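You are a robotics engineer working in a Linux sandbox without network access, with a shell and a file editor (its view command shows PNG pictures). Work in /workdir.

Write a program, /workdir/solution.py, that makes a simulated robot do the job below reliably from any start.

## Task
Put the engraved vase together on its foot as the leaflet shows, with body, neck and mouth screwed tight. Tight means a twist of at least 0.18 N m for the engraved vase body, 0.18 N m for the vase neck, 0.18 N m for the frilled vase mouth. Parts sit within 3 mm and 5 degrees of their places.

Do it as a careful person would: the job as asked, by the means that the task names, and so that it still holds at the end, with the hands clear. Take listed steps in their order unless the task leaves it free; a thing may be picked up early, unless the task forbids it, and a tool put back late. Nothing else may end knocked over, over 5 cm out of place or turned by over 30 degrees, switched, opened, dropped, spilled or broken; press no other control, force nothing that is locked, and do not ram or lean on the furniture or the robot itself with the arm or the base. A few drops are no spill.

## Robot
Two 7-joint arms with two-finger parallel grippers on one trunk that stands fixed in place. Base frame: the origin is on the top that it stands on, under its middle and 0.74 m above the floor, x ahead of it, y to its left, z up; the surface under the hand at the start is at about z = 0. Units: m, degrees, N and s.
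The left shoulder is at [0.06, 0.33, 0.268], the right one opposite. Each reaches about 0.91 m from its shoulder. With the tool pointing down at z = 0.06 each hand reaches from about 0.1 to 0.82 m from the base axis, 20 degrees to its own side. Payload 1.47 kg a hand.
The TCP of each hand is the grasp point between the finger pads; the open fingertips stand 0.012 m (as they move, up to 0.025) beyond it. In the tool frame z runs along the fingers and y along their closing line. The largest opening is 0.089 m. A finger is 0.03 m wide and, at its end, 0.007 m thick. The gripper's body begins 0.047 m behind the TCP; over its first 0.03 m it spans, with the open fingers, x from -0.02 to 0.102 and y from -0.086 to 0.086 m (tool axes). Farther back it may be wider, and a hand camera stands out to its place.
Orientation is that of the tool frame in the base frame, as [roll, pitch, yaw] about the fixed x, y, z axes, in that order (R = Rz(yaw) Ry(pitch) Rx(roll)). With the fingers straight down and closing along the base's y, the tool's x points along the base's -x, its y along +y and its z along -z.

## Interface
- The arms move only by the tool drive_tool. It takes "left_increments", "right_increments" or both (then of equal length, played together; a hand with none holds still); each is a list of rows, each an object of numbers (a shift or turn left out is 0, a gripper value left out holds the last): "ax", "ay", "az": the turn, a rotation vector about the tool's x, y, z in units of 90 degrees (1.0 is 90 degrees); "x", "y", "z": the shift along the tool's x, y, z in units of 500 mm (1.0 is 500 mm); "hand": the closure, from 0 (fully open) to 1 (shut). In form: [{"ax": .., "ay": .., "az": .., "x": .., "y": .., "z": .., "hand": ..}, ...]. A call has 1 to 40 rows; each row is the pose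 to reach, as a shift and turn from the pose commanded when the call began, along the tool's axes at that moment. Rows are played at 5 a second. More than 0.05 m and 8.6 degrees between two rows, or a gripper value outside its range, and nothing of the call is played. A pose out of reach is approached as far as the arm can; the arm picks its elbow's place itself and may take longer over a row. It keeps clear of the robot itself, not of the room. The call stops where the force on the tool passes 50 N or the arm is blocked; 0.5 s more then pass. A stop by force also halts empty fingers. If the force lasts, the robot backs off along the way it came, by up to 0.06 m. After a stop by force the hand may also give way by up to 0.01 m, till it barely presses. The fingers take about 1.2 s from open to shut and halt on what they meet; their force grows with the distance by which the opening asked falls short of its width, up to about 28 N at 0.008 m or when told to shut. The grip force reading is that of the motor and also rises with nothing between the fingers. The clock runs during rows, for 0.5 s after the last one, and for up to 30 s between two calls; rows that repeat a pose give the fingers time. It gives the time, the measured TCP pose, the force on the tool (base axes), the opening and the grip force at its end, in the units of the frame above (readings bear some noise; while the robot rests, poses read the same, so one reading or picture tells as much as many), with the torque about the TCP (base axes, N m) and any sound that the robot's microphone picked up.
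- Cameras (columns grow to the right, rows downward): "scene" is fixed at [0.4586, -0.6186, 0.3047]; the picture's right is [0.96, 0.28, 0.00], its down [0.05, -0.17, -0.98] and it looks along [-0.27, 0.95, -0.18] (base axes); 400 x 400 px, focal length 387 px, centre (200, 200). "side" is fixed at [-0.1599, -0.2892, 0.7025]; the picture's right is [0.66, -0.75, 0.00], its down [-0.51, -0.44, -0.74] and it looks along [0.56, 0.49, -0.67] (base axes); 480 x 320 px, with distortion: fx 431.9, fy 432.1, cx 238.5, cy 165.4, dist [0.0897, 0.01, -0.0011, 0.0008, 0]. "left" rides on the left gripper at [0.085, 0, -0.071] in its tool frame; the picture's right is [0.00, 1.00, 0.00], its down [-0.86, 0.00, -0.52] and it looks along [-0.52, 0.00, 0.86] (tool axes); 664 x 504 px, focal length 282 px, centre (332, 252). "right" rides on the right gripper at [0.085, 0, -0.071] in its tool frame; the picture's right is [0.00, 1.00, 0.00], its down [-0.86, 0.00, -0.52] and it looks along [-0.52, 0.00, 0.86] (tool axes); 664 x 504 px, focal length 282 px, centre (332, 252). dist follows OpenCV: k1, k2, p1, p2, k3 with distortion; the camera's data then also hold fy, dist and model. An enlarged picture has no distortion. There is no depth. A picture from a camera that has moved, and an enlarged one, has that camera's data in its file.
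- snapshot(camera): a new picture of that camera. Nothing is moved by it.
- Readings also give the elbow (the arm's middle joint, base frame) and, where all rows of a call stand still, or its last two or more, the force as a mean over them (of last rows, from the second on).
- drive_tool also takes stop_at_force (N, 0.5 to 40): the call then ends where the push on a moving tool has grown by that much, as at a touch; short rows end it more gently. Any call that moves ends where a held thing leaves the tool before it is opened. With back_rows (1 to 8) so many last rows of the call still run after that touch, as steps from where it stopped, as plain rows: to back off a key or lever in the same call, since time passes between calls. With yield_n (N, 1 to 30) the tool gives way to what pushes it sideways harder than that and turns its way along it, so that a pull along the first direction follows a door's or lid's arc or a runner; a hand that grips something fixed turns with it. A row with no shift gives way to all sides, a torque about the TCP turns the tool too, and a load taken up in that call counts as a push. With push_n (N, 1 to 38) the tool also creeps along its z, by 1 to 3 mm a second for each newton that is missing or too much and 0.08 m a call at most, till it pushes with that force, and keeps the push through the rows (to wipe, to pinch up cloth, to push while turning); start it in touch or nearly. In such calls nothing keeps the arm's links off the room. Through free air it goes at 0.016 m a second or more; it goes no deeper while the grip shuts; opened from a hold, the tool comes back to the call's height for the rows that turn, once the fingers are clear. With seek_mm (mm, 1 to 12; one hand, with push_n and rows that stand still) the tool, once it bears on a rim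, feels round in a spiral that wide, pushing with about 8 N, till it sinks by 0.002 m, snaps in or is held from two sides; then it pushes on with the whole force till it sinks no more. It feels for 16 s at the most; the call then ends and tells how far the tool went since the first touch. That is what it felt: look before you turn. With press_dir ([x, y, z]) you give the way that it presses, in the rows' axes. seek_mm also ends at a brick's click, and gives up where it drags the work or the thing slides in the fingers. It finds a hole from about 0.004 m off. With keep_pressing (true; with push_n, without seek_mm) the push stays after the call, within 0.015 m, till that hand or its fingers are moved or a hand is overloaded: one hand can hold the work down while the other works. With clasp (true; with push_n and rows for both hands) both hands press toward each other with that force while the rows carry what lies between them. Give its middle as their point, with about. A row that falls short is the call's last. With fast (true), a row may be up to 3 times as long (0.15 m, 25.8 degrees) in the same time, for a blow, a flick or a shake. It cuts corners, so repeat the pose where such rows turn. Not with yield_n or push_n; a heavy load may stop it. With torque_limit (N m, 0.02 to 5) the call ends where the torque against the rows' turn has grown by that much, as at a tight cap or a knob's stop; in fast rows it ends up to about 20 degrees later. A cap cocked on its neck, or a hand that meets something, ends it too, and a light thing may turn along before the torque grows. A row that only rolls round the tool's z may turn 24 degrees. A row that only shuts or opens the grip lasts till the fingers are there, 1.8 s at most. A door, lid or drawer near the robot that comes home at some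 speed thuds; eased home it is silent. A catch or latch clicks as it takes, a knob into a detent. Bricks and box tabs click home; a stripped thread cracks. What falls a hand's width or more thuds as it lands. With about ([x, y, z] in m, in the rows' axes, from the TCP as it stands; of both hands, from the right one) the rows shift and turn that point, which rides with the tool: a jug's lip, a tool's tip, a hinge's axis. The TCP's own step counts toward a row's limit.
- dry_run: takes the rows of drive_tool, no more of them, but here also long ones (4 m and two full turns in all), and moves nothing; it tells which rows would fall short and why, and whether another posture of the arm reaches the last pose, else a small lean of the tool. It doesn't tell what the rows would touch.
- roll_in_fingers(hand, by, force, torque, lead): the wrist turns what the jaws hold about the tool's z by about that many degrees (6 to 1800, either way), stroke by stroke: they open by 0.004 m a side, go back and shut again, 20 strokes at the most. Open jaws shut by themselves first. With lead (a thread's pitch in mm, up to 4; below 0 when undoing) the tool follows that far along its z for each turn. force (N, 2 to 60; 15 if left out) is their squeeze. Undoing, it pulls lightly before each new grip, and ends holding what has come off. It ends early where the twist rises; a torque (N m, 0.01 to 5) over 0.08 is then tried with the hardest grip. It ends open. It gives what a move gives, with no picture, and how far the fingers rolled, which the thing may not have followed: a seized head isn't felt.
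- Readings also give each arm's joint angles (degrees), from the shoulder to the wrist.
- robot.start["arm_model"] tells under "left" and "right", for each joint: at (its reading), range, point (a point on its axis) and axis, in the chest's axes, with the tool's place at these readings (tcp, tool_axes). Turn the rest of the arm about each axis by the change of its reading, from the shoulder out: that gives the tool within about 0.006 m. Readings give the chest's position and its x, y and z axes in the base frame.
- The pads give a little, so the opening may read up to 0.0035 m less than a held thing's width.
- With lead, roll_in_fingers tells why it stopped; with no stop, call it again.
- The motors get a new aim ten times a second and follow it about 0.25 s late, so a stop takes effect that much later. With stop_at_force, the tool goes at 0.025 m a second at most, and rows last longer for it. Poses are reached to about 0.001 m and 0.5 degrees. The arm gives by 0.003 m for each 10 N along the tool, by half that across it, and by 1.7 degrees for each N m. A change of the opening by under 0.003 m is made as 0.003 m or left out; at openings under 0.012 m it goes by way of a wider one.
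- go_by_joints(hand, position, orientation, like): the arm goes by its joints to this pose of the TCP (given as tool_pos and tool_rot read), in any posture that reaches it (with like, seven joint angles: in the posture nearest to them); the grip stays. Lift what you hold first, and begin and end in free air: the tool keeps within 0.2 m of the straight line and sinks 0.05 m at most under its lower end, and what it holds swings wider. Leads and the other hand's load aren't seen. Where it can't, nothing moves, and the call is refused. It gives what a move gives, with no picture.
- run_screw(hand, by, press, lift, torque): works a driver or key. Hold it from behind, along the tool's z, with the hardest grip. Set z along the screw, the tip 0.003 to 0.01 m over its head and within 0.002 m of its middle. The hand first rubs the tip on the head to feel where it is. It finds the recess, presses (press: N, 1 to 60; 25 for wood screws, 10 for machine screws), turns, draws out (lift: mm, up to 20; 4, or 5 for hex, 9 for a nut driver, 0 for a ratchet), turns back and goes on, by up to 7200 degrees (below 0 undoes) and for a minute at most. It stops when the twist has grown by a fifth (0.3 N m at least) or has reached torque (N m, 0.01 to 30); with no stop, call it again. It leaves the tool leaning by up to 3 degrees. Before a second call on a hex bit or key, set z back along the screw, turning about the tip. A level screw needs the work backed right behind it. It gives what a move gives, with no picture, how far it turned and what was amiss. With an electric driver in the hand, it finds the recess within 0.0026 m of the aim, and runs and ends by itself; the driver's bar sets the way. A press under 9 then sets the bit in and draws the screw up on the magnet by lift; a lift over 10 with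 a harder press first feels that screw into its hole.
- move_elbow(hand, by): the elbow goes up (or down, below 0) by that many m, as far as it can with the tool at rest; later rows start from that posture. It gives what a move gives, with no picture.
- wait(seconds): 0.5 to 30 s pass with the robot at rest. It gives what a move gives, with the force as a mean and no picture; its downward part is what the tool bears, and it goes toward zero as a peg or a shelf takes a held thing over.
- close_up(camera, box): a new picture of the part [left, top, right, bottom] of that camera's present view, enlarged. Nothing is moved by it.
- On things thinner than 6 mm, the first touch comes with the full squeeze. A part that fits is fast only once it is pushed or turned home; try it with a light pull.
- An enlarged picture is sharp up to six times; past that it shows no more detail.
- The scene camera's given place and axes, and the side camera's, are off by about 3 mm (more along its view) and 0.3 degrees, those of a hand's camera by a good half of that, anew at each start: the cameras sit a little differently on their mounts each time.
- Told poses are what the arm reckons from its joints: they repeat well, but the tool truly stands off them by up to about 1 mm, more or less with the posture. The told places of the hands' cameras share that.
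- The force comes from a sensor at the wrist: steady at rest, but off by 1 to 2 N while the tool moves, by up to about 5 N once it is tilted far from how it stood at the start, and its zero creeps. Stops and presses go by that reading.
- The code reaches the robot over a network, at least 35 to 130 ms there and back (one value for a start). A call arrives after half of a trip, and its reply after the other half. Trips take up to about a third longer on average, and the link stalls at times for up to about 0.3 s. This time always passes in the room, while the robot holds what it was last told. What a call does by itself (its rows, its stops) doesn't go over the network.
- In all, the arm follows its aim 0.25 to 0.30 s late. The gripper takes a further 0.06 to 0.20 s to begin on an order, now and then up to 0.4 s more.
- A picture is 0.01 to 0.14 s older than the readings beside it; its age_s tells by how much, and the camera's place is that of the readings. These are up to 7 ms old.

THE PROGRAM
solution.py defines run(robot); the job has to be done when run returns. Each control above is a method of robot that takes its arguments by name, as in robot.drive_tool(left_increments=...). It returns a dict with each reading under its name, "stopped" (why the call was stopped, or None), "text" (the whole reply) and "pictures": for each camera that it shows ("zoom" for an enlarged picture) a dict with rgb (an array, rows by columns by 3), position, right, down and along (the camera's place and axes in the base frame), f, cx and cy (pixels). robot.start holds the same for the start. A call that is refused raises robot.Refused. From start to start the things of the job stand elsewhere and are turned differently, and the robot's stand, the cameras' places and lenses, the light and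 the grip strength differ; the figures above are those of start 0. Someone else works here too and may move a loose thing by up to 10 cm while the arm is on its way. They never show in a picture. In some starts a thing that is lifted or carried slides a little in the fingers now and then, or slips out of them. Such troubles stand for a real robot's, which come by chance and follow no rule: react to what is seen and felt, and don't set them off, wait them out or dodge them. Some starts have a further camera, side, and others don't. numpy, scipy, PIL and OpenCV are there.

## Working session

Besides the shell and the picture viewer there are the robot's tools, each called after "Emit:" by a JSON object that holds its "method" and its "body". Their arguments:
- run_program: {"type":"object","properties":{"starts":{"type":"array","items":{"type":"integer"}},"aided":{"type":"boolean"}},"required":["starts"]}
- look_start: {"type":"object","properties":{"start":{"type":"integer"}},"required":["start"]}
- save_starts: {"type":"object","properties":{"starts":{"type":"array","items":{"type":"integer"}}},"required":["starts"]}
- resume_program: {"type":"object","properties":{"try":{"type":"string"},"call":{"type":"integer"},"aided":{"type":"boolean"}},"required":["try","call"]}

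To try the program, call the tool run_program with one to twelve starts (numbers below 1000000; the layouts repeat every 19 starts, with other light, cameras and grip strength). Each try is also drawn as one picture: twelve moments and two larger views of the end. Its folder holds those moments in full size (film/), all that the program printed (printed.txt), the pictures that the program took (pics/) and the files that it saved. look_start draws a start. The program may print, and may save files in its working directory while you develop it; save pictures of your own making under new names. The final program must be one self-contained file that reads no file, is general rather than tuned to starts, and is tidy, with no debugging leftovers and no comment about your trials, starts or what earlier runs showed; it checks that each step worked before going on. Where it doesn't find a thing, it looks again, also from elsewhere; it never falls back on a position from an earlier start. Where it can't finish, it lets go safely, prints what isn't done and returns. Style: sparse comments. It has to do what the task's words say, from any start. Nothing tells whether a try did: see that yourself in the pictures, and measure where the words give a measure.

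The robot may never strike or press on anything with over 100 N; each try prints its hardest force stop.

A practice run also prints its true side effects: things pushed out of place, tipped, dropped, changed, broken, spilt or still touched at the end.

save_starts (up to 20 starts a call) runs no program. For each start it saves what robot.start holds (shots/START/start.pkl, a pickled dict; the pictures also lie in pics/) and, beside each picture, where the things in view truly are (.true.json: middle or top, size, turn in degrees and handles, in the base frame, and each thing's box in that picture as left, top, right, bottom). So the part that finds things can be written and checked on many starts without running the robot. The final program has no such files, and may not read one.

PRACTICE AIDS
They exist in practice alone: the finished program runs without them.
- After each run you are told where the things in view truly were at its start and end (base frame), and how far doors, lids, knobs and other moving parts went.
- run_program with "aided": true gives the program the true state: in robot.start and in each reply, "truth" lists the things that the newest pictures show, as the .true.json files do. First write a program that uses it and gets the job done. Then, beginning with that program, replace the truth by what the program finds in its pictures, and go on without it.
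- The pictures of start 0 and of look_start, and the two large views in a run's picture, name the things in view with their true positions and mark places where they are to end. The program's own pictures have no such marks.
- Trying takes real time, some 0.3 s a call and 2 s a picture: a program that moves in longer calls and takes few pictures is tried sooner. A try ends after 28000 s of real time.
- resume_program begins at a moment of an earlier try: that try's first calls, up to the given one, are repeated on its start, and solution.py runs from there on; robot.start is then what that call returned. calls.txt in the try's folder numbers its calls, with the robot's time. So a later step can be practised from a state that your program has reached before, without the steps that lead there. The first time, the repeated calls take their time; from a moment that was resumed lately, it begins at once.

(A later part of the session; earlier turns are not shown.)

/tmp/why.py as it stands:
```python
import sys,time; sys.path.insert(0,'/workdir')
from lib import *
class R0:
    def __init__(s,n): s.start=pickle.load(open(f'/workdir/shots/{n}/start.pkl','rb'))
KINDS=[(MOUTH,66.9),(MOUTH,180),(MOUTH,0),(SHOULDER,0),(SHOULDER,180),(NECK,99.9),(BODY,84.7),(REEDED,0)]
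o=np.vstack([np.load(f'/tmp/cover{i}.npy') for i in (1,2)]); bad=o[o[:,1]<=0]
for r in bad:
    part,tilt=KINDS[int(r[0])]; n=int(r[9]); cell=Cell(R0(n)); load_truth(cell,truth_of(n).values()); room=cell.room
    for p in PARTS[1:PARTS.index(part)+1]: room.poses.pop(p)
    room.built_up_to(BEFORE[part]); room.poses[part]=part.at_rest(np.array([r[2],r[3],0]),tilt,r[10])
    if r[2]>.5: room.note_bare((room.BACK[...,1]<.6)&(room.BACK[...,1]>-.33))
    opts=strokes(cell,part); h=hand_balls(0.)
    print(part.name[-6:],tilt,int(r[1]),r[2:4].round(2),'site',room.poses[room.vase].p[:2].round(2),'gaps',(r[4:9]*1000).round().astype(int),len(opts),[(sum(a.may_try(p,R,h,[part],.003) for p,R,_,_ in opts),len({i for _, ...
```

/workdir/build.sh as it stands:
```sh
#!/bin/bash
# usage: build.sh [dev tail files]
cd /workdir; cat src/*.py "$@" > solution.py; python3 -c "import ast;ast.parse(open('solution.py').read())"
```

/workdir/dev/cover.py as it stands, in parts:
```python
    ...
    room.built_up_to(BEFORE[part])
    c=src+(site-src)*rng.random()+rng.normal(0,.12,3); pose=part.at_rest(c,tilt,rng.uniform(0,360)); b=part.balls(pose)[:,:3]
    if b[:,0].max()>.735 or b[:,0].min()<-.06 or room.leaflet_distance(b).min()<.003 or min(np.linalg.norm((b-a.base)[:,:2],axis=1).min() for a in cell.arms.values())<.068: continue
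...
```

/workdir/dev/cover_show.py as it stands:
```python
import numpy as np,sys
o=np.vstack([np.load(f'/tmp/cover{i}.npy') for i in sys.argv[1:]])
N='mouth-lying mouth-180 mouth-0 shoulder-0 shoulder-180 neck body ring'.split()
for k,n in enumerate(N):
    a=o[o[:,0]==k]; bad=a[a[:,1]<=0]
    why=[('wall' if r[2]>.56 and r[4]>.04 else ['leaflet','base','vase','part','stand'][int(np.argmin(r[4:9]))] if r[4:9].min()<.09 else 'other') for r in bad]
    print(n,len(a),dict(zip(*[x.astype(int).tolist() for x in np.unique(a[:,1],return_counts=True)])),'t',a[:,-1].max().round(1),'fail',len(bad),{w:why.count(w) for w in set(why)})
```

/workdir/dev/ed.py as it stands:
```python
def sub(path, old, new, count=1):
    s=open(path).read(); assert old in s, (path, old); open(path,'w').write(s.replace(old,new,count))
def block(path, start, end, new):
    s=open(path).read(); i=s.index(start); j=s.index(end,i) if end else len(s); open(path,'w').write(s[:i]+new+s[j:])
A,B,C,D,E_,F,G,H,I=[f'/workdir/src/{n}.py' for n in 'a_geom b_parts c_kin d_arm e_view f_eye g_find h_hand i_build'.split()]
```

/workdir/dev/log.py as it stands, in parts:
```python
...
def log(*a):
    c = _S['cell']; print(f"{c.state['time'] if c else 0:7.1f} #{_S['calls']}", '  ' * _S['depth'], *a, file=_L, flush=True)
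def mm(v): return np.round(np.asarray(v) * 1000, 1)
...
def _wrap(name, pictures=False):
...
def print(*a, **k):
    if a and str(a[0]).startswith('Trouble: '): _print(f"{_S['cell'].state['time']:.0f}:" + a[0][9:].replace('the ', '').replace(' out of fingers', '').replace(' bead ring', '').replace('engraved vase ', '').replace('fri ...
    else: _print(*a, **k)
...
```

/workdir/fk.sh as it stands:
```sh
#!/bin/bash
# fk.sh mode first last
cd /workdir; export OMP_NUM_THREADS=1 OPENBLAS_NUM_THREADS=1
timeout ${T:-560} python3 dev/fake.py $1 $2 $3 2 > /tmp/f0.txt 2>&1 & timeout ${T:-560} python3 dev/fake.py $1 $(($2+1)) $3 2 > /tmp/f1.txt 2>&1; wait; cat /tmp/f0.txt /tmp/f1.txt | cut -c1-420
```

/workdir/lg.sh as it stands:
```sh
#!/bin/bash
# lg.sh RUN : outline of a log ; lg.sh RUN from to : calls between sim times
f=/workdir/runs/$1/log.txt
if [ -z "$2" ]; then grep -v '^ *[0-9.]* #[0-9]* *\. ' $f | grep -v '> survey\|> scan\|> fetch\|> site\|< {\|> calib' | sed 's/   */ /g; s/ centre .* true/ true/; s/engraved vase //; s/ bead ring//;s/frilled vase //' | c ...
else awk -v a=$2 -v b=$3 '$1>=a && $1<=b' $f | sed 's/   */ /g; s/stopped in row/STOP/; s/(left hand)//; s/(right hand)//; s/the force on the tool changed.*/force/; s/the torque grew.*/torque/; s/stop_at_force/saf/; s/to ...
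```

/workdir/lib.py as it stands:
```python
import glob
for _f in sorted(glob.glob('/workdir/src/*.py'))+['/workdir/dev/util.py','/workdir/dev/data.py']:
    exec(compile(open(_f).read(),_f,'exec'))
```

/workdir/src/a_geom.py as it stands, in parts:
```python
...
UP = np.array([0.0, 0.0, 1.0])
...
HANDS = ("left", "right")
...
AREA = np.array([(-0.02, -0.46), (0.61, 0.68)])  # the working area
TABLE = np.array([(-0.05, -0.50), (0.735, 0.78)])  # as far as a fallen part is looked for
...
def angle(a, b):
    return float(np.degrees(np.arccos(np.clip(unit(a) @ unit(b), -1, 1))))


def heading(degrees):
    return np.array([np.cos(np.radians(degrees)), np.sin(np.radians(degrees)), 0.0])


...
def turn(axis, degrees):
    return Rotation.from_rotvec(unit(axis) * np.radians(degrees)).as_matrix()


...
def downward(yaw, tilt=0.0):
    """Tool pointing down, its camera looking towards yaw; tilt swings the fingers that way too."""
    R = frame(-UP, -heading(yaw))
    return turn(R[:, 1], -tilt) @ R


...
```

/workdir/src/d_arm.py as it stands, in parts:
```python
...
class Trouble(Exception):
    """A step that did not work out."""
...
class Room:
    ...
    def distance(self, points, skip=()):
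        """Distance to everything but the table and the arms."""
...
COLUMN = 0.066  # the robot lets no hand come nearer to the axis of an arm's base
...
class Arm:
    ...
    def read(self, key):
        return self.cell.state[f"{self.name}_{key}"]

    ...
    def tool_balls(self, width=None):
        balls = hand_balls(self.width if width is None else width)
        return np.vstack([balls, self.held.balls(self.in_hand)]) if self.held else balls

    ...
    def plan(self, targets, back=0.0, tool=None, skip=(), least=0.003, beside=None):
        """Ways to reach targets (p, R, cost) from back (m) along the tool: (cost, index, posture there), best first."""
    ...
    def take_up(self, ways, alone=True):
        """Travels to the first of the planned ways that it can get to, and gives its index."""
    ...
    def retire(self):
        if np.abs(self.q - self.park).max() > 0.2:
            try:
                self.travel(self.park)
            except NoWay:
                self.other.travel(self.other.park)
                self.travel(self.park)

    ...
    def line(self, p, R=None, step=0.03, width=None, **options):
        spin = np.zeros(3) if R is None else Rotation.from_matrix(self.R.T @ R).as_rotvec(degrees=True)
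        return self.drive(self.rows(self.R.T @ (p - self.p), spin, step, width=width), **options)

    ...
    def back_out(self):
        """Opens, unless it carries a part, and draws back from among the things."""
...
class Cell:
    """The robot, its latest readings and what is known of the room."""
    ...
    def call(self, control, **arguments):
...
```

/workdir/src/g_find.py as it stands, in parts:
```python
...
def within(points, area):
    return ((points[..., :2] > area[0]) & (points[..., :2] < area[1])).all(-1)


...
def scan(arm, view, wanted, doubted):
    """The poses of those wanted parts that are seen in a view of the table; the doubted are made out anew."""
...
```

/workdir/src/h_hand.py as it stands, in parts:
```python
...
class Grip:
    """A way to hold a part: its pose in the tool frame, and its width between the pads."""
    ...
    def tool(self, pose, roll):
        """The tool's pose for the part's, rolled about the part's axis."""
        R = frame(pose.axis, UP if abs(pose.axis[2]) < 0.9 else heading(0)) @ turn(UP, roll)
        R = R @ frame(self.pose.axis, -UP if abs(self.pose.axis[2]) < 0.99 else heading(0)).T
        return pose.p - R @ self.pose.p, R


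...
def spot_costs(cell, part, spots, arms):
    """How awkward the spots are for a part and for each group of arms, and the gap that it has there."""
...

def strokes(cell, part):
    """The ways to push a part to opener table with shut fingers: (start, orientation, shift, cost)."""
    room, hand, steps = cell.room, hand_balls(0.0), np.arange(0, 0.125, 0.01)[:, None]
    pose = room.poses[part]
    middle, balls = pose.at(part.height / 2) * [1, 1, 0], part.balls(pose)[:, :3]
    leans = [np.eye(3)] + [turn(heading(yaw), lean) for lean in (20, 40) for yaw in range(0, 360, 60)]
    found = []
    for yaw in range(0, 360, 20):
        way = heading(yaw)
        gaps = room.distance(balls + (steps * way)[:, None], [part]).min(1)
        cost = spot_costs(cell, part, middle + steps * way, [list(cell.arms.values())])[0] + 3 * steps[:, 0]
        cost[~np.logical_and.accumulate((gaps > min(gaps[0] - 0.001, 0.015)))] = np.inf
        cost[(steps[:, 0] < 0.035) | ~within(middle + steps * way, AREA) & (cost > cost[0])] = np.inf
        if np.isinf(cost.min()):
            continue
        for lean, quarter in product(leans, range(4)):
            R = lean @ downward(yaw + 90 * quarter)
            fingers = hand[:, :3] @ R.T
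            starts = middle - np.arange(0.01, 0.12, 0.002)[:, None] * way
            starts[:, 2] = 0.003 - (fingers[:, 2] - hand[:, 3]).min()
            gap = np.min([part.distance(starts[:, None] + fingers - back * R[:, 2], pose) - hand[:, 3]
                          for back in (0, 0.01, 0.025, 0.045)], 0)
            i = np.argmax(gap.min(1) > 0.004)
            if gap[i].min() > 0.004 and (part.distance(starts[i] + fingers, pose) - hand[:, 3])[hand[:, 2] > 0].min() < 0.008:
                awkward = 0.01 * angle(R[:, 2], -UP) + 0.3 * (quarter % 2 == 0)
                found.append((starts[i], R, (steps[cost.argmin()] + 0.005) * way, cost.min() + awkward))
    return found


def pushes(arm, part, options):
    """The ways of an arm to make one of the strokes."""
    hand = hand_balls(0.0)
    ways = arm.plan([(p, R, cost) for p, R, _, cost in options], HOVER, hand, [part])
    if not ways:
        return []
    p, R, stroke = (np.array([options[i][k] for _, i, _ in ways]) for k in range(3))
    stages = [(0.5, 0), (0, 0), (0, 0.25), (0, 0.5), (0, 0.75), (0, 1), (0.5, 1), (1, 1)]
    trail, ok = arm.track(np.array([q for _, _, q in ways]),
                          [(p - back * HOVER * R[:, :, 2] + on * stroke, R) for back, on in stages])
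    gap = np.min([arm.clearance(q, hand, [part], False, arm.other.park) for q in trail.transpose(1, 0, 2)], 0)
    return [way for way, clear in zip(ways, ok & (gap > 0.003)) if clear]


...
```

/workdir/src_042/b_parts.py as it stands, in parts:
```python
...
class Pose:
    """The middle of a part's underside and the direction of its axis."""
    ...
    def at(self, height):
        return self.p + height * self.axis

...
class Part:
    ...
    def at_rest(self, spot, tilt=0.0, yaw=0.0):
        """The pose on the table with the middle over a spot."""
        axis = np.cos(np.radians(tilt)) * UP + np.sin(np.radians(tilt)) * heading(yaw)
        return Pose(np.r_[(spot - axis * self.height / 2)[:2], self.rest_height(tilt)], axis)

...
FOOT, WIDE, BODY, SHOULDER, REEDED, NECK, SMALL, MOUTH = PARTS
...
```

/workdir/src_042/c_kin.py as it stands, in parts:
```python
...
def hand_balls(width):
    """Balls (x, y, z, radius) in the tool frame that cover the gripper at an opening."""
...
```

```bash
cd /workdir && python - <<'E'
import sys; sys.path.insert(0,'dev')
from ed import *
block(H,'def strokes(cell, part):','def pushes(','''def strokes(cell, part):
    """The ways to push a part to more open table with shut fingers: (start, orientation, shift, cost)."""
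    room, hand, steps = cell.room, hand_balls(0.0), np.arange(0, 0.125, 0.01)
    pose = room.poses[part]
    middle, balls = pose.at(part.height / 2) * [1, 1, 0], part.balls(pose)[:, :3]
    leans = [np.eye(3)] + [turn(heading(yaw), lean) for lean in (18, 36, 52) for yaw in range(0, 360, 45)]
    found = []
    for yaw in range(0, 360, 20):
        shifts = steps[:, None] * heading(yaw)
        gaps = room.distance(balls + shifts[:, None], [part]).min(1)
        free = gaps > min(gaps[0] - 0.001, 0.015)
        cost = spot_costs(cell, part, middle + shifts, [list(cell.arms.values())])[0] + 3 * steps
        cost[(steps < 0.025) | ~within(middle + shifts, AREA) & (cost > cost[0])] = np.inf
        for lean, quarter in product(leans * bool(free[:4].all()), range(4)):
            R = lean @ downward(yaw + 90 * quarter)
            fingers = hand[:, :3] @ R.T
            starts = middle - np.arange(0.01, 0.12, 0.002)[:, None] * heading(yaw)
            starts[:, 2] = 0.003 - (fingers[:, 2] - hand[:, 3]).min()
            apart = [part.distance(starts[:, None] + fingers - back * R[:, 2], pose) - hand[:, 3]
                     for back in (0, 0.01, 0.025, 0.045)]
            i = np.argmax(np.min(apart, (0, 2)) > 0.004)
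            if not 0.004 < apart[0][i, hand[:, 2] > 0].min() < 0.008:
                continue
            clear = (room.distance(starts[i] + shifts[:, None] + fingers, [part]) - hand[:, 3]).min(1) > 0.004
            total = np.where(np.logical_and.accumulate(free & clear), cost, np.inf)
            total += 0.01 * angle(R[:, 2], -UP) + 0.3 * (quarter % 2 == 0)
            if np.isfinite(total.min()):
                found.append((starts[i], R, shifts[total.argmin()], total.min()))
    return found


''')
s=open('dev/cover.py').read()
s=s.replace("    c=src+(site-src)","    c=src+(site-src)")
open('dev/cover.py','w').write(s)
E
export OMP_NUM_THREADS=1 OPENBLAS_NUM_THREADS=1; python /tmp/why.py | sed 's/np.int64//g' | awk '{print $2,$3,$4,$(NF-6),$(NF-3),$NF}' | tr '\n' ';'; python dev/cover.py 3 400 & python dev/cover.py 4 400; wait; python dev/cover_show.py 3 4
```

```text
neck 99.9 0 38 8), 10)];ring 0 0 68 118), 32)];66.9 -4 [0.49 84 144), 168)];neck 99.9 0 16 49), 42)];180 0 [0.47 31 108), 49)];neck 99.9 0 95 399), 398)];neck 99.9 0 4 7), 6)];66.9 0 [0.43 6 22), 0)];body 84.7 0 0 0), 0)];66.9 0 [0.19 25 41), 32)];66.9 -2 [0.45 62 152), 0)];66.9 0 [ 10 14), 24)];66.9 -4 [0.49 91 174), 190)];66.9 0 [0.49 1 4), 4)];neck 99.9 0 18 10), 14)];66.9 0 [0.46 27 85), 36)];66.9 0 [0.65 0 0), 0)];66.9 0 [0.4 0 0), 0)];66.9 0 [0.36 0 0), 0)];neck 99.9 0 3 0), 2)];0 0 [0.11 67 39), 78)];0 0 [0.41 10 4), 0)];0 0 [0.11 81 51), 54)];0 -1 [0.49 8 32), 21)];neck 99.9 0 4 11), 0)];180 0 [0.14 43 0), 0)];66.9 0 [0.5 2 3), 5)];66.9 0 [0.49 3 4), 1)];0 0 [0.14 37 40), 21)];66.9 -4 [ 55 18), 137)];0 0 [0.13 75 35), 40)];180 0 [0.14 53 26), 16)];ring 0 0 1 0), 0)];neck 99.9 0 1 0), 1)];180 -1 [0.46 17 62), 20)];66.9 0 [0.06 30 5), 2)];180 0 [ 1 0), 0)];neck 99.9 0 1 0), 0)];180 -2 [0.57 2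 7), 0)];66.9 0 [0.56 0 0), 0)];0 0 [0.48 16 46), 30)];neck 99.9 0 74 149), 112)];180 -4 [0.21 140 216), 93)];mouth-lying 187 {-4: 2, 0: 2, 1: 134, 2: 28, 3: 18, 4: 3} t 12.3 fail 4 {'vase': 2, 'leaflet': 2}
mouth-180 162 {0: 1, 1: 131, 3: 26, 4: 2, 5: 1, 6: 1} t 15.7 fail 1 {'wall': 1}
mouth-0 189 {0: 1, 1: 185, 3: 2, 5: 1} t 1.8 fail 1 {'leaflet': 1}
shoulder-0 124 {1: 123, 3: 1} t 1.1 fail 0 {}
shoulder-180 155 {0: 1, 1: 125, 3: 29} t 18.9 fail 1 {'wall': 1}
neck 174 {0: 1, 1: 107, 2: 56, 3: 7, 4: 2, 6: 1} t 3.5 fail 1 {'part': 1}
body 112 {-2: 1, 0: 1, 1: 93, 2: 9, 3: 8} t 11.2 fail 2 {'part': 2}
ring 163 {0: 2, 1: 160, 5: 1} t 3.2 fail 2 {'leaflet': 2}
```

```bash
cd /workdir
cat > dev/e17.py <<'E'
for _n in ('nudge',): _wrap(_n)
_lower = lower_on_stud
_S['limit'] = 3500
TODO = {SHOULDER: 1, REEDED: 1, NECK: 2, MOUTH: 3}
_S['rng'] = None
def lower_on_stud(arm):
    part, cell = arm.held, arm.cell; room = cell.room
    if not TODO.get(part): return _lower(arm)
    if _S['rng'] is None: _S['rng'] = np.random.default_rng(int(cell.robot.start['pictures']['left']['rgb'].sum()) % 10000); _S['k'] = int(_S['rng'].integers(4))
    rng = _S['rng']; TODO[part] -= 1; _S['k'] += 1
    edge, back, half = room.leaflet; across = np.cross(UP, back); keep = room.leeway.copy()
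    for n in range(40):
        kind = ['vase', 'leaflet', 'base', 'strip'][(_S['k'] + n // 10) % 4]
        r = max(part.radius, part.height / 2) + rng.uniform(0.004, 0.02)
        spot = {'vase': room.poses[room.vase].p + (0.029 + r) * heading(rng.uniform(0, 360)),
                'leaflet': edge * [1, 1, 0] - (r - 0.003) * back + rng.uniform(-0.2, 0.2) * across,
                'base': cell.arms[rng.choice(HANDS)].base + (0.066 + r) * heading(rng.uniform(-90, 90)),
                'strip': edge * [1, 1, 0] + rng.choice([-1, 1]) * (half + rng.uniform(0.05, 0.1)) * across}[kind]
        if kind == 'strip':
            spot[0] = rng.uniform(0.61, 0.67)
            room.leeway = 0.01 * ndimage.distance_transform_edt((room.BACK[..., 1] > -0.29) & (room.BACK[..., 1] < 0.5)) - 0.02
        g = Grip(part, arm.in_hand, arm.held_width); targets = []
        for _ in range(80):
            tilt = rng.uniform(40, 90) if part in (MOUTH, NECK) else rng.uniform(0, 45); h = rng.uniform(0.035, 0.12)
            axis = turn(heading(rng.uniform(0, 360)), tilt) @ UP
            targets.append((*g.tool(Pose(spot + h * UP - axis * part.height / 2, axis), rng.uniform(0, 360)), 20 * h))
        ways = arm.plan(targets, 0.05, np.vstack([hand_balls(g.opening), part.balls(g.pose)]))
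        try: p, R, _ = targets[arm.take_up(ways)]
        except NoWay: room.leeway = keep.copy(); continue
        arm.line(p, R); arm.held = None; arm.way_out = g.opening, 0.06; arm.back_out()
        room.poses[part] = part.at_rest(spot)
        if kind == 'strip': arm.retire()
        room.leeway = keep
        t = [(x['centre'], x['tilt']) for cam in ('scene', arm.name) for x in cell.call('snapshot', camera=cam).get('truth', []) if x['name'] == part.name][:1]
        log('DROP', kind, part.name, mm(spot), t)
        raise Trouble(f"\nDROP {kind} {part.name.split()[-1]} {t and (t[0][0][:2], t[0][1])}")
    return _lower(arm)
E
./build.sh dev/util.py dev/log.py dev/e17.py; export OMP_NUM_THREADS=1; sed -i 's/G\[.scan.\]=lambda arm,view,wanted:/G["scan"]=lambda arm,view,wanted,doubted:/' dev/fake.py; ./fk.sh n 0 19 | cut -c1-160
```

```text
0 0 16s moves 72 67 ['wide', 'body', 'neck', 'neck'] OK 1 
2 0 11s moves 67 73 ['body', 'neck'] OK 1 
4 0 19s moves 68 75 ['body', 'neck', 'neck'] OK 1 
6 0 27s moves 98 95 ['body', 'neck', 'neck', 'mouth'] OK 1 
8 0 34s moves 93 92 ['body', 'neck', 'neck'] OK 1 
10 0 19s moves 82 76 ['foot', 'body', 'neck'] OK 1 
12 0 17s moves 90 89 ['body', 'neck', 'neck'] OK 1 
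14 0 14s moves 67 75 ['body', 'neck'] OK 1 
16 0 25s moves 90 93 ['foot', 'body', 'neck', 'neck', 'mouth'] OK 1 
18 0 17s moves 69 71 ['body', 'reeded', 'neck'] OK 1 
1 0 27s moves 92 89 ['body', 'neck'] OK 1 
3 0 42s moves 95 85 ['body', 'body', 'neck', 'neck'] OK 1 
5 0 16s moves 87 80 ['foot', 'body', 'neck'] OK 1 
7 0 28s moves 83 88 ['foot', 'body', 'neck'] OK 1 
9 0 13s moves 65 67 ['body', 'neck'] OK 1 
11 0 33s moves 102 98 ['foot', 'body', 'reeded', 'neck', 'neck'] OK 1 
13 0 24s moves 106 96 ['foot', 'body', 'neck', 'neck'] OK 1 
15 0 31s moves 87 85 ['foot', 'body', 'shoulder', 'neck', 'mouth'] OK 1 
17 0 12s moves 70 67 ['body', 'neck'] OK 1 
```

Emit:
{"method": "run_program", "body": {"starts": [121,122,124,131], "aided": true}}

```text
start 121: the program ran to its end; ended at 948 s after 720 calls; force stops 0; side effects: none; picture: runs/046_start121/film.png
truly, at the start (base frame, m): vase foot middle [0.302, 0.338, 0.019], turned 20.0 degrees; wide bead ring middle [0.212, 0.031, 0.006], turned -175.0 degrees; vase shoulder middle [0.373, 0.013, 0.013], turned -116.0 degrees; reeded bead ring middle [0.424, 0.413, 0.005], turned -61.0 degrees; small bead ring middle [0.367, 0.181, 0.006], turned -104.0 degrees; engraved vase body middle [0.13, 0.478, 0.025], turned -29.0 degrees; vase neck middle [0.26, -0.054, 0.013], turned 47.0 degrees; frilled vase mouth middle [0.443, 0.322, 0.02], turned -104.0 degrees; leaflet middle [0.632, 0.257, 0.133], turned -88.0 degrees; polished show vase middle [0.705, 0.76, 0.201], turned -90.0 degrees
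truly, at the end (base frame, m): vase foot middle [0.361, -0.134, 0.019], turned -18.0 degrees; wide bead ring middle [0.362, -0.134, 0.022], turned -156.0 degrees; vase shoulder middle [0.383, -0.173, 0.025], turned 9.0 degrees; reeded bead ring middle [0.424, 0.413, 0.005], turned -61.0 degrees; small bead ring middle [0.367, 0.181, 0.006], turned -104.0 degrees; engraved vase body middle [0.361, -0.134, 0.105], turned 7.0 degrees; vase neck middle [0.26, -0.054, 0.013], turned 47.0 degrees; frilled vase mouth middle [0.443, 0.322, 0.02], turned -104.0 degrees; dented tin middle [0.325, -1.05, 0.024], turned -90.0 degrees
147:wide slipped;  body twist 0.33; 434:
DROP vase shoulder ([0.383, -0.173], 39); 521:vase shoulder is not on its seat; 619:vase shoulder is not on its seat; 723:vase shoulder is not on its seat; 822:vase shoulder is not on its seat; 940:vase shoulder is not on its seat; Not done: put on the vase shoulder; put on the reeded bead ring; put on the vase neck; screw the vase neck tight; put on the small bead ring; put on the frilled vase mouth; screw the frilled vase mouth tight
t 947.5

start 122: the program ran to its end; ended at 2468 s after 1630 calls; force stops 0; side effects: none; picture: runs/046_start122/film.png
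truly, at the start (base frame, m): vase foot middle [0.441, -0.083, 0.019], turned -173.0 degrees; wide bead ring middle [0.361, -0.06, 0.006], turned -84.0 degrees; vase shoulder middle [0.408, -0.193, 0.013], turned 44.0 degrees; reeded bead ring middle [0.253, 0.086, 0.005], turned -128.0 degrees; small bead ring middle [0.354, 0.054, 0.006], turned 86.0 degrees; engraved vase body middle [0.271, 0.404, 0.025], turned -157.0 degrees; vase neck middle [0.248, -0.087, 0.013], turned -92.0 degrees; frilled vase mouth middle [0.287, 0.191, 0.02], turned 46.0 degrees; leaflet middle [0.608, 0.092, 0.133], turned -95.0 degrees; rouge can middle [0.645, -0.45, 0.021], turned -110.0 degrees
truly, at the end (base frame, m): vase foot middle [0.364, -0.124, 0.019], turned 127.0 degrees; wide bead ring middle [0.364, -0.125, 0.022], turned 63.0 degrees; vase shoulder middle [0.365, -0.124, 0.149], turned 162.0 degrees; reeded bead ring middle [0.364, -0.125, 0.166], turned 169.0 degrees; small bead ring middle [0.364, -0.125, 0.203], turned 17.0 degrees; engraved vase body middle [0.364, -0.124, 0.105], turned 1.0 degrees; vase neck middle [0.364, -0.124, 0.195], turned 54.0 degrees; frilled vase mouth middle [0.219, -0.537, 0.02], turned 84.0 degrees; polished show vase middle [0.655, 0.66, 0.201], turned -90.0 degrees
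113:vase is not where it was;  body twist 0.32; 446:vase shoulder slipped; 493:
DROP vase shoulder ([0.372, -0.184], 0); 612:
DROP leaflet ring ([0.491, 0.181], 0); 695:vase neck slipped; 747:vase neck slipped; 796:
DROP base neck ([0.077, -0.42], 0); 886:left arm stopped on its way: stopped (left hand): arm was blocked (han;  neck twist 0.32; 1125:small slipped; 1148:small slipped; 1211:small slipped; 1290:
DROP vase mouth ([0.353, -0.025], 66); 1368:
DROP leaflet mouth ([0.482, -0.033], 37); 1493:mouth is not on its seat; 1628:mouth is not on its seat; 1724:no hand could take mouth as it lay; 1780:no hand could take mouth as it lay; 1833:no hand could take mouth as it lay; 1880:no hand could take mouth as it lay; 1964:
DROP base mouth ([0.2, -0.428], 180); 2040:no hand could take mouth as it lay; 2132:no hand could take mouth as it lay; 2228:no hand could take mouth as it lay; 2298:no hand could take mouth as it lay; 2369:no hand could take mouth as it lay; 2424:no hand could take mouth as it lay; 2468:no hand could take mouth as it lay; Not done: put on the frilled vase mouth; screw the frilled vase mouth tight
t 2468.4

start 124: the program ran to its end; ended at 2246 s after 1508 calls; force stops 0; side effects: none; picture: runs/046_start124/film.png
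truly, at the start (base frame, m): vase foot middle [0.168, 0.235, 0.019], turned -56.0 degrees; wide bead ring middle [0.442, 0.175, 0.006], turned 15.0 degrees; vase shoulder middle [0.389, 0.089, 0.013], turned -92.0 degrees; reeded bead ring middle [0.297, 0.27, 0.005], turned 64.0 degrees; small bead ring middle [0.249, 0.189, 0.006], turned -104.0 degrees; engraved vase body middle [0.456, 0.513, 0.025], turned -158.0 degrees; vase neck middle [0.339, 0.19, 0.013], turned -19.0 degrees; frilled vase mouth middle [0.264, 0.365, 0.02], turned -62.0 degrees; leaflet middle [0.614, 0.164, 0.133], turned -92.0 degrees; polished show vase middle [0.655, 0.76, 0.201], turned -90.0 degrees
truly, at the end (base frame, m): vase foot middle [0.226, 0.027, 0.019], turned -43.0 degrees; wide bead ring middle [0.226, 0.026, 0.022], turned 133.0 degrees; vase shoulder middle [0.226, 0.027, 0.149], turned -53.0 degrees; reeded bead ring middle [0.225, 0.027, 0.166], turned 158.0 degrees; small bead ring middle [0.225, 0.026, 0.203], turned -61.0 degrees; engraved vase body middle [0.226, 0.027, 0.105], turned 172.0 degrees; vase neck middle [0.226, 0.027, 0.195], turned -161.0 degrees; frilled vase mouth middle [0.681, -0.25, 0.02], turned 79.0 degrees; polished show vase middle [0.655, 0.76, 0.201], turned -90.0 degrees; dented tin middle [0.275, -1.05, 0.024], turned -90.0 degrees
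92:reeded is not where it was;  body twist 0.31; 451:
DROP leaflet shoulder ([0.463, 0.244], 0); 545:
DROP base ring ([0.155, 0.28], 180); 620:reeded slipped; 724:vase neck slipped; 802:
DROP strip neck ([0.631, -0.138], 100); 938:
DROP vase neck ([0.214, -0.034], 0);  neck twist 0.26; 1282:
DROP leaflet mouth ([0.478, 0.272], 0); 1308:
DROP base mouth ([0.148, -0.275], 67); 1381:
DROP strip mouth ([0.681, -0.25], 180); 1457:no hand could take mouth as it lay; 1525:no hand could take mouth as it lay; 1599:no hand could take mouth as it lay; 1663:no hand could take mouth as it lay; 1722:no hand could take mouth as it lay; 1745:no hand could take mouth as it lay; 1807:no hand could take mouth as it lay; 1866:no hand could take mouth as it lay; 1944:no hand could take mouth as it lay; 2027:no hand could take mouth as it lay; 2107:no hand could take mouth as it lay; 2173:no hand could take mouth as it lay; 2241:no hand could take mouth as it lay; Not done: put on the frilled vase mouth; screw the frilled vase mouth tight
t 2246.4

start 131: the program ran to its end; ended at 742 s after 554 calls; force stops 0; side effects: none; picture: runs/046_start131/film.png
truly, at the start (base frame, m): vase foot middle [0.404, 0.187, 0.019], turned 3.0 degrees; wide bead ring middle [0.38, 0.032, 0.006], turned -54.0 degrees; vase shoulder middle [0.216, -0.042, 0.013], turned -139.0 degrees; reeded bead ring middle [0.195, 0.099, 0.005], turned 114.0 degrees; small bead ring middle [0.509, -0.02, 0.006], turned -138.0 degrees; engraved vase body middle [0.226, 0.238, 0.025], turned 163.0 degrees; vase neck middle [0.278, -0.308, 0.013], turned 62.0 degrees; frilled vase mouth middle [0.297, 0.071, 0.02], turned -8.0 degrees; leaflet middle [0.662, -0.066, 0.133], turned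 -93.0 degrees
truly, at the end (base frame, m): vase foot middle [0.412, 0.183, 0.019], turned -39.0 degrees; wide bead ring middle [0.413, 0.183, 0.022], turned -15.0 degrees; vase shoulder middle [0.656, 0.177, 0.013], turned -45.0 degrees; reeded bead ring middle [0.195, 0.099, 0.005], turned 114.0 degrees; small bead ring middle [0.509, -0.02, 0.006], turned -138.0 degrees; engraved vase body middle [0.412, 0.183, 0.105], turned 15.0 degrees; vase neck middle [0.278, -0.308, 0.013], turned 62.0 degrees; frilled vase mouth middle [0.297, 0.071, 0.02], turned -8.0 degrees; polished show vase middle [0.705, 0.61, 0.201], turned -90.0 degrees
 body twist 0.33; 363:
DROP strip shoulder ([0.656, 0.177], 0); 405:no hand could take vase shoulder as it lay; 438:no hand could take vase shoulder as it lay; 470:no hand could take vase shoulder as it lay; 482:no hand could take vase shoulder as it lay; 487:no hand could take vase shoulder as it lay; 501:no hand could take vase shoulder as it lay; 527:no hand could take vase shoulder as it lay; 546:no hand could take vase shoulder as it lay; 551:no hand could take vase shoulder as it lay; 608:no hand could take vase shoulder as it lay; 645:no hand could take vase shoulder as it lay; 679:no hand could take vase shoulder as it lay; 711:no hand could take vase shoulder as it lay; 724:no hand could take vase shoulder as it lay; 728:no hand could take vase shoulder as it lay; Not done: put on the vase shoulder; put on the reeded bead ring; put on the vase neck; screw the vase neck tight; put on the small bead ring; put on the frilled vase mouth; screw the frilled vase mouth tight
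t 742.1
```

```bash
cd /workdir; W=300 ./lg.sh 046_start122 840 905 | cut -c1-300 | tail -32; echo; ./lg.sh 046_start122 | awk '$1>1360' | grep -v 'YAWS\|> recover\|> put_on' | cut -c1-170 | head -90
```

```text
 859.0 #592 . l go_by -> [166. -72.6 240.7] [178.0,-0.5,-0.1] j7=-74 F=[0.4,-0.3,-0.4] T=[0.07,0.08,-0.03] w=48.9 g=0.2 
 860.4 #593 . l go_by -> [ 180.7 -118.9 109.2] [179.8,0.2,-0.2] j7=-75 F=[-0.1,-0.2,-0.4] T=[0.06,0.0,-0.03] w=48.9 g=0.2 
 860.4 #594 [57] look_at vase neck ([ 178.7 -118.4 0.4] [0.003 0.001 1. ]) [0.85] centre [ 178.8 -118.4 24.9] true ([0.179,-0.119,0.025],150.0,0) 
 862.4 #595 . l n1 d=[-1.9 -0.5 0.4] az=-0.2 -> [ 178.6 -119. 108.8] [-179.7,0.1,0.3] j7=-76 F=[0.0,-0.2,-0.4] T=[0.06,0.01,-0.04] w=48.9 g=0.1 
 862.4 #596 [58] look_at vase neck ([ 178.6 -118.4 0.6] [0.003 0.001 1. ]) [0.86] centre [ 178.6 -118.4 25.1] true ([0.179,-0.119,0.025],150.0,0) 
 863.4 #597 . l n1 d=[ 0.1 -0.5 20. ] az=0.3 w=49 -> [ 177.9 -118.4 87.6] [-180.0,-0.2,-0.2] j7=-76 F=[-0.2,0.1,-1.0] T=[0.03,-0.01,-0.02] w=48.9 g=0.0 
 866.7 #598 . l n13 d=[ 0.6 0. 48.8] az=0.0 {'saf': 5} -> [ 178.9 -119.2 39.8] [179.9,-0.2,-0.2] j7=-76 F=[0.3,-0.3,-0.2] T=[0.07,0.06,-0.03] w=48.9 g=0.0 
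 868.1 #599 . l n1 d=[0. 0. 0.] az=0.0 w=15 -> [ 178.9 -119.3 39.8] [179.8,-0.2,-0.2] j7=-76 F=[0.0,-0.4,-0.1] T=[0.07,0.03,-0.04] w=26.5 g=27.6 
 869.0 #600 . l n1 d=[ 0.1 0.1 -20. ] az=0.0 -> [ 179.1 -118.5 59.1] [179.9,-0.2,-0.2] j7=-76 F=[0.5,-0.7,-1.0] T=[0.12,0.09,-0.03] w=26.5 g=28.0 
 870.0 #601 . l n2 d=[ -0. 0. -40.] az=0.0 -> [ 179. -118.6 100. ] [179.9,-0.2,-0.2] j7=-76 F=[0.0,-0.2,-0.7] T=[0.05,0.02,-0.03] w=26.5 g=28.0 
 870.0 #602 [59] look_in_hand vase neck ([ 178.6 -118.7 61.2] [ 0.009 -0. 1. ]) [0.87,0.89,0.89] centre [ 178.8 -118.7 85.7] true ([0.179,-0.119,0.085],150.0,0) in hand ([ 0.8 -0.1 39.6] [ 0.007 0.002 -1. ])
 871.6 #603 . l go_by -> [ 179.1 -118.2 200.4] [179.9,-0.2,-0.2] j7=-75 F=[-0.1,-0.3,-0.8] T=[0.07,0.0,-0.03] w=26.5 g=27.7 
 873.3 #604 . l go_by -> [ 363.1 -124.3 271.5] [179.9,0.1,63.6] j7=-120 F=[0.2,-0.6,-0.7] T=[0.1,0.05,-0.03] w=26.5 g=27.8 
 877.4 #605 . l go_by -> [598.4 125.2 302.5] [-160.0,-20.6,-40.7] j7=-0 F=[0.2,-0.9,-1.4] T=[0.15,0.01,0.03] w=26.5 g=28.5 
 880.9 #606 . l go_by -> [619.3 379.8 315.7] [-175.3,49.4,-150.2] j7=119 F=[0.4,-0.9,-2.1] T=[0.16,-0.07,0.09] w=26.5 g=27.7 
 880.9 #607 CALL go_by_joints raised go_by_joints was refused: it found no way there; nothing moved
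 885.5 #608 . l go_by -> [565.5 328.8 240.5] [172.0,43.4,-45.9] j7=25 F=[-0.6,3.5,-1.0] T=[-0.26,0.04,0.2] w=26.5 g=27.7 stopped : the arm was blocked (hand on something outside); the commanded pose i ['the left wrist leant on something,up to 103 N','hardest press of base,trunk or arm so far: 59 N',
 885.5 #608 !! put_on Trouble('the left arm stopped on its way: stopped : the arm was blocked (hand on something outside); the commanded pose is now the measured one') 
 885.5 #608 > recover vase neck the left arm stopped on its way: stopped : the ar
 885.5 #608 > lay_aside left
 885.5 #608 > put_down left 
 889.1 #609 . l go_by -> [486.8 310.5 170.4] [174.9,-8.2,-100.0] j7=105 F=[0.1,-0.1,-0.8] T=[0.03,0.04,-0.04] w=26.5 g=28.2 ['the left wrist leant on something,up to 13 N','hardest press of base,trunk or arm so far: 59 N','stops so far: 1']
 890.4 #610 . l go_by -> [494.5 496.7 109.2] [179.8,-0.5,-90.2] j7=112 F=[0.0,-0.4,-1.1] T=[0.08,0.02,-0.04] w=26.5 g=28.1 ['hardest press of base,trunk or arm so far: 59 N','stops so far: 1']
 890.4 #611 [60] look_in_hand vase neck ([494.1 495.9 69.7] [0.001 0. 1. ]) [0.92,0.92,0.92] centre [494.1 495.9 94.2] true ([0.495,0.496,0.094],60.0,0) in hand ([ 0.9 -0.1 39.5] [ 0.007 0.001 -1. ])
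 891.8 #612 . l n2 d=[ 0.2 -0.6 39.7] az=0.0 -> [495.7 496.1 70.6] [-180.0,-0.5,-90.3] j7=112 F=[0.3,-0.4,-0.5] T=[0.09,0.06,-0.04] w=26.5 g=27.7 ['hardest press of base,trunk or arm so far: 59 N','stops so far: 1']
 894.2 #613 . l n9 d=[-0.3 0.8 26.1] az=0.0 {'saf': 4} -> [494.9 495.9 44. ] [179.9,-0.5,-90.2] j7=112 F=[0.0,-0.2,-1.0] T=[0.05,0.03,-0.04] w=26.5 g=27.9 ['hardest press of base,trunk or arm so far: 59 N','stops so far: 1']
 897.2 #614 . l n15 d=[-0.3 -0. 8.5] az=0.0 {'saf': 3} -> [494.5 495.9 39.6] [179.9,-0.5,-90.2] j7=112 F=[0.2,-0.3,0.1] T=[0.08,0.06,-0.04] w=26.5 g=28.3 STOP 12 : force
 898.9 #615 . l n7 d=[-0.3 -0.4 4.1] az=0.0 {'saf': 3} -> [494.5 495.8 39.6] [179.9,-0.5,-90.2] j7=112 F=[0.2,-0.4,0.2] T=[0.1,0.05,-0.04] w=26.5 g=27.7 STOP 5 : force
 900.2 #616 . l n1 d=[0. 0. 0.] az=0.0 w=48 -> [494.5 495.8 39.6] [179.9,-0.5,-90.2] j7=112 F=[0.2,-0.3,-0.3] T=[0.07,0.05,-0.03] w=48.4 g=0.2 ['hardest press of base,trunk or arm so far: 59 N','stops so far: 1']
 901.4 #617 . l n3 d=[ 0. 0. -80.] az=0.0 -> [494.3 496.4 119.4] [179.9,-0.4,-90.2] j7=112 F=[0.2,0.1,-0.4] T=[0.0,0.06,-0.04] w=48.4 g=0.1 ['hardest press of base,trunk or arm so far: 59 N','stops so far: 1']
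 901.4 #617 > survey 
 902.7 #618 . l go_by -> [494.7 496.5 220.3] [-180.0,-0.4,-90.2] j7=112 F=[0.6,-0.2,0.0] T=[0.06,0.11,-0.04] w=48.4 g=0.0 ['hardest press of base,trunk or arm so far: 59 N','stops so far: 1']

DROP vase shoulder ([0.372, -0.184], 0)
DROP leaflet ring ([0.491, 0.181], 0)
DROP base neck ([0.077, -0.42], 0)
DROP vase mouth ([0.353, -0.025], 66)
 1367.6 #937 DROP leaflet mouth [460.1 -19.8 0. ] [([0.482, -0.033, 0.024], 37)]
 1367.6 #937 !! put_on Trouble('\nDROP leaflet mouth ([0.482, -0.033], 37)') 
DROP leaflet mouth ([0.482, -0.033], 37)
 1488.5 #1028 [91] look_down mouth ([ 367. -109. 212.9] [-0.002 0.001 1. ]) [0.07, 0.09, 0.07] true ([0.482, -0.033, 0.024], -67.0, 37) 
 1492.9 #1032 !! put_on VaseGone('the mouth is not on its seat') 
 1622.9 #1123 [92] look_down mouth ([ 362.8 -120.7 210.4] [-0.001 0.001 1. ]) [0.05, 0.06, 0.08] true ([0.482, -0.033, 0.024], -67.0, 37) 
 1627.5 #1127 !! put_on VaseGone('the mouth is not on its seat') 
 1691.6 #1161 [93] look_down mouth ([ 362.5 -120.3 210.4] [ 0.001 -0. 1. ]) [0.05, 0.06, 0.07] true ([0.482, -0.033, 0.024], -67.0, 37) 
 1691.6 #1161 > shift mouth 
 1691.6 #1161 > nudge mouth
 1724.1 #1175 !! shift Trouble('no hand could take the mouth as it lay') 
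 1746.2 #1192 [94] look_down mouth ([ 363.1 -120.7 211.2] [0.002 0.003 1. ]) [0.05, 0.05, 0.07] true ([0.482, -0.033, 0.024], -67.0, 37) 
 1746.2 #1192 > shift mouth 
 1746.2 #1192 > nudge mouth
 1780.0 #1207 !! shift Trouble('no hand could take the mouth as it lay') 
 1800.4 #1221 [95] look_down mouth ([ 362.2 -120.1 211. ] [0.001 0. 1. ]) [0.06, 0.06, 0.07] true ([0.482, -0.033, 0.024], -67.0, 37) 
 1800.4 #1221 > shift mouth 
 1800.4 #1221 > nudge mouth
 1833.0 #1235 !! shift Trouble('no hand could take the mouth as it lay') 
 1847.8 #1248 [96] look_down mouth ([ 355. -122.8 210.5] [ 0.005 -0.002 1. ]) [0.05, 0.07, 0.07] true ([0.481, -0.038, 0.024], -62.0, 39) 
 1847.8 #1248 > shift mouth 
 1847.8 #1248 > nudge mouth
 1880.2 #1262 !! shift Trouble('no hand could take the mouth as it lay') 
 1901.7 #1276 [97] look_down mouth ([ 362.8 -120.9 210.9] [0. 0. 1.]) [0.05, 0.05, 0.08] true ([0.422, 0.012, 0.02], -143.0, 67) 
 1901.7 #1276 > shift mouth 
 1901.7 #1276 > pick right mouth 
 1911.1 #1280 [98] look_at mouth ([436.6 1.4 12.5] [-0.694 0.597 0.401]) [0.39] true ([0.422, 0.012, 0.02], -143.0, 67) 
 1919.0 #1286 [99] look_in_hand mouth ([418.1 18.6 60.1] [-0.695 0.607 0.385]) [0.42, 0.42, 0.44, 0.42, 0.42, 0.42, 0.42, 0.43, 0.43, 0.43, 0.25] true ([0.404, 0.03, 0.06
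 1919.0 #1286 > put_down right 
 1925.4 #1289 [100] look_in_hand mouth ([343.6 87.4 63.2] [0.001 0.006 1. ]) [0.47, 0.46, 0.45, 0.43, 0.46, 0.4, 0.37, 0.2, 0.1, 0.08, 0.09] true ([0.343, 0.086, 0.083], 
 1937.2 #1295 > pick right mouth 
 1941.5 #1298 [101] look_at mouth ([327.9 61.1 1.8] [ 0.002 -0. 1. ]) [0.5] true ([0.33, 0.06, 0.02], -57.0, 0) 
 1942.7 #1300 [102] look_at mouth ([328.1 61.1 2. ] [ 0.002 -0. 1. ]) [0.49] true ([0.33, 0.06, 0.02], -57.0, 0) 
 1950.5 #1306 [103] look_in_hand mouth ([330.5 62.4 59.2] [ 0.006 -0.001 1. ]) [0.37, 0.4, 0.4, 0.41, 0.4, 0.4, 0.37, 0.15, 0.12, 0.09, 0.07, 0.39, 0.43, 0.25, 0.2, 0.16,
 1963.7 #1315 DROP base mouth [ 167.2 -319.7 0. ] [([0.2, -0.428, 0.02], 180)]
 1963.7 #1315 !! put_on Trouble('\nDROP base mouth ([0.2, -0.428], 180)') 
DROP base mouth ([0.2, -0.428], 180)
 1989.2 #1337 > shift mouth 
 1989.2 #1337 > nudge mouth
 2040.4 #1351 !! shift Trouble('no hand could take the mouth as it lay') 
 2102.6 #1401 > shift mouth 
 2102.6 #1401 > nudge mouth
 2132.1 #1413 !! shift Trouble('no hand could take the mouth as it lay') 
 2186.8 #1461 > shift mouth 
 2186.8 #1461 > nudge mouth
 2227.5 #1477 !! shift Trouble('no hand could take the mouth as it lay') 
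 2270.9 #1515 > shift mouth 
 2270.9 #1515 > nudge mouth
 2298.3 #1526 !! shift Trouble('no hand could take the mouth as it lay') 
 2337.5 #1559 > shift mouth 
 2337.5 #1559 > nudge mouth
 2369.4 #1571 !! shift Trouble('no hand could take the mouth as it lay') 
 2393.5 #1593 > shift mouth 
 2393.5 #1593 > nudge mouth
 2424.2 #1605 !! shift Trouble('no hand could take the mouth as it lay') 
 2437.5 #1618 > shift mouth 
 2437.5 #1618 > nudge mouth
 2468.4 #1630 !! shift Trouble('no hand could take the mouth as it lay') 
```

View /workdir/runs/046_start122/film.png

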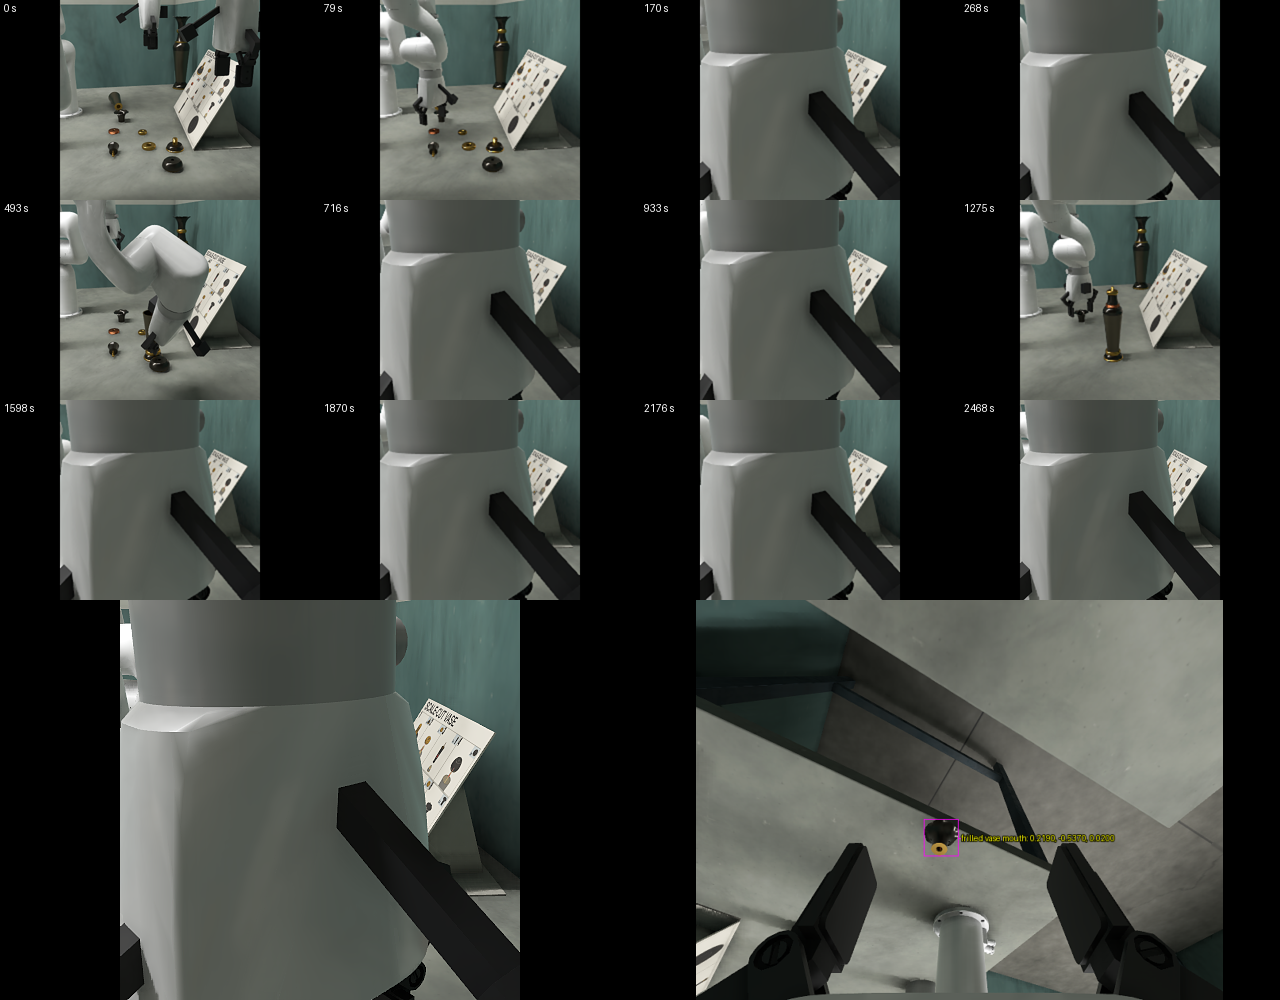

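```bash
cd /workdir
cat > dev/e18.py <<'E'
def run(robot):
    for h in HANDS: robot.start.setdefault("pictures", {})[h] = robot.snapshot(camera=h)["pictures"][h]
    cell = Cell(robot); arm = cell.arms['left']
    c, r = arm.chain.balls(arm.q, arm.tool_balls())
    print(np.degrees(arm.q).round(), mm(arm.p), robot.start['text'][:400])
    for i in range(4, 12): print(i, mm(c[0, i]), 'to 0.745:', mm(0.745 - c[0, i, 0] - r[i]))
    for cam in ('scene', 'side'):
        try: robot.snapshot(camera=cam)
        except robot.Refused: pass
E
./build.sh dev/util.py dev/log.py dev/e18.py; grep -n '^60[5-9] ' runs/046_start122/calls.txt; grep '#608 ' runs/046_start122/log.txt | head -1 | cut -c150-700
```

```text
605:605 877.4 s go_by_joints
606:606 880.9 s go_by_joints
607:607 885.5 s go_by_joints
608:608 889.1 s go_by_joints
609:609 890.4 s go_by_joints
nd): the arm was blocked (hand on something outside); the commanded pose i ['the left wrist leant on something, up to 103 N', 'hardest press of base, trunk or arm so far: 59 N', 'stops so far: 1', 'stopped (left hand): the arm was blocked (hand on something outside); the commanded pose is now the measured one']
```

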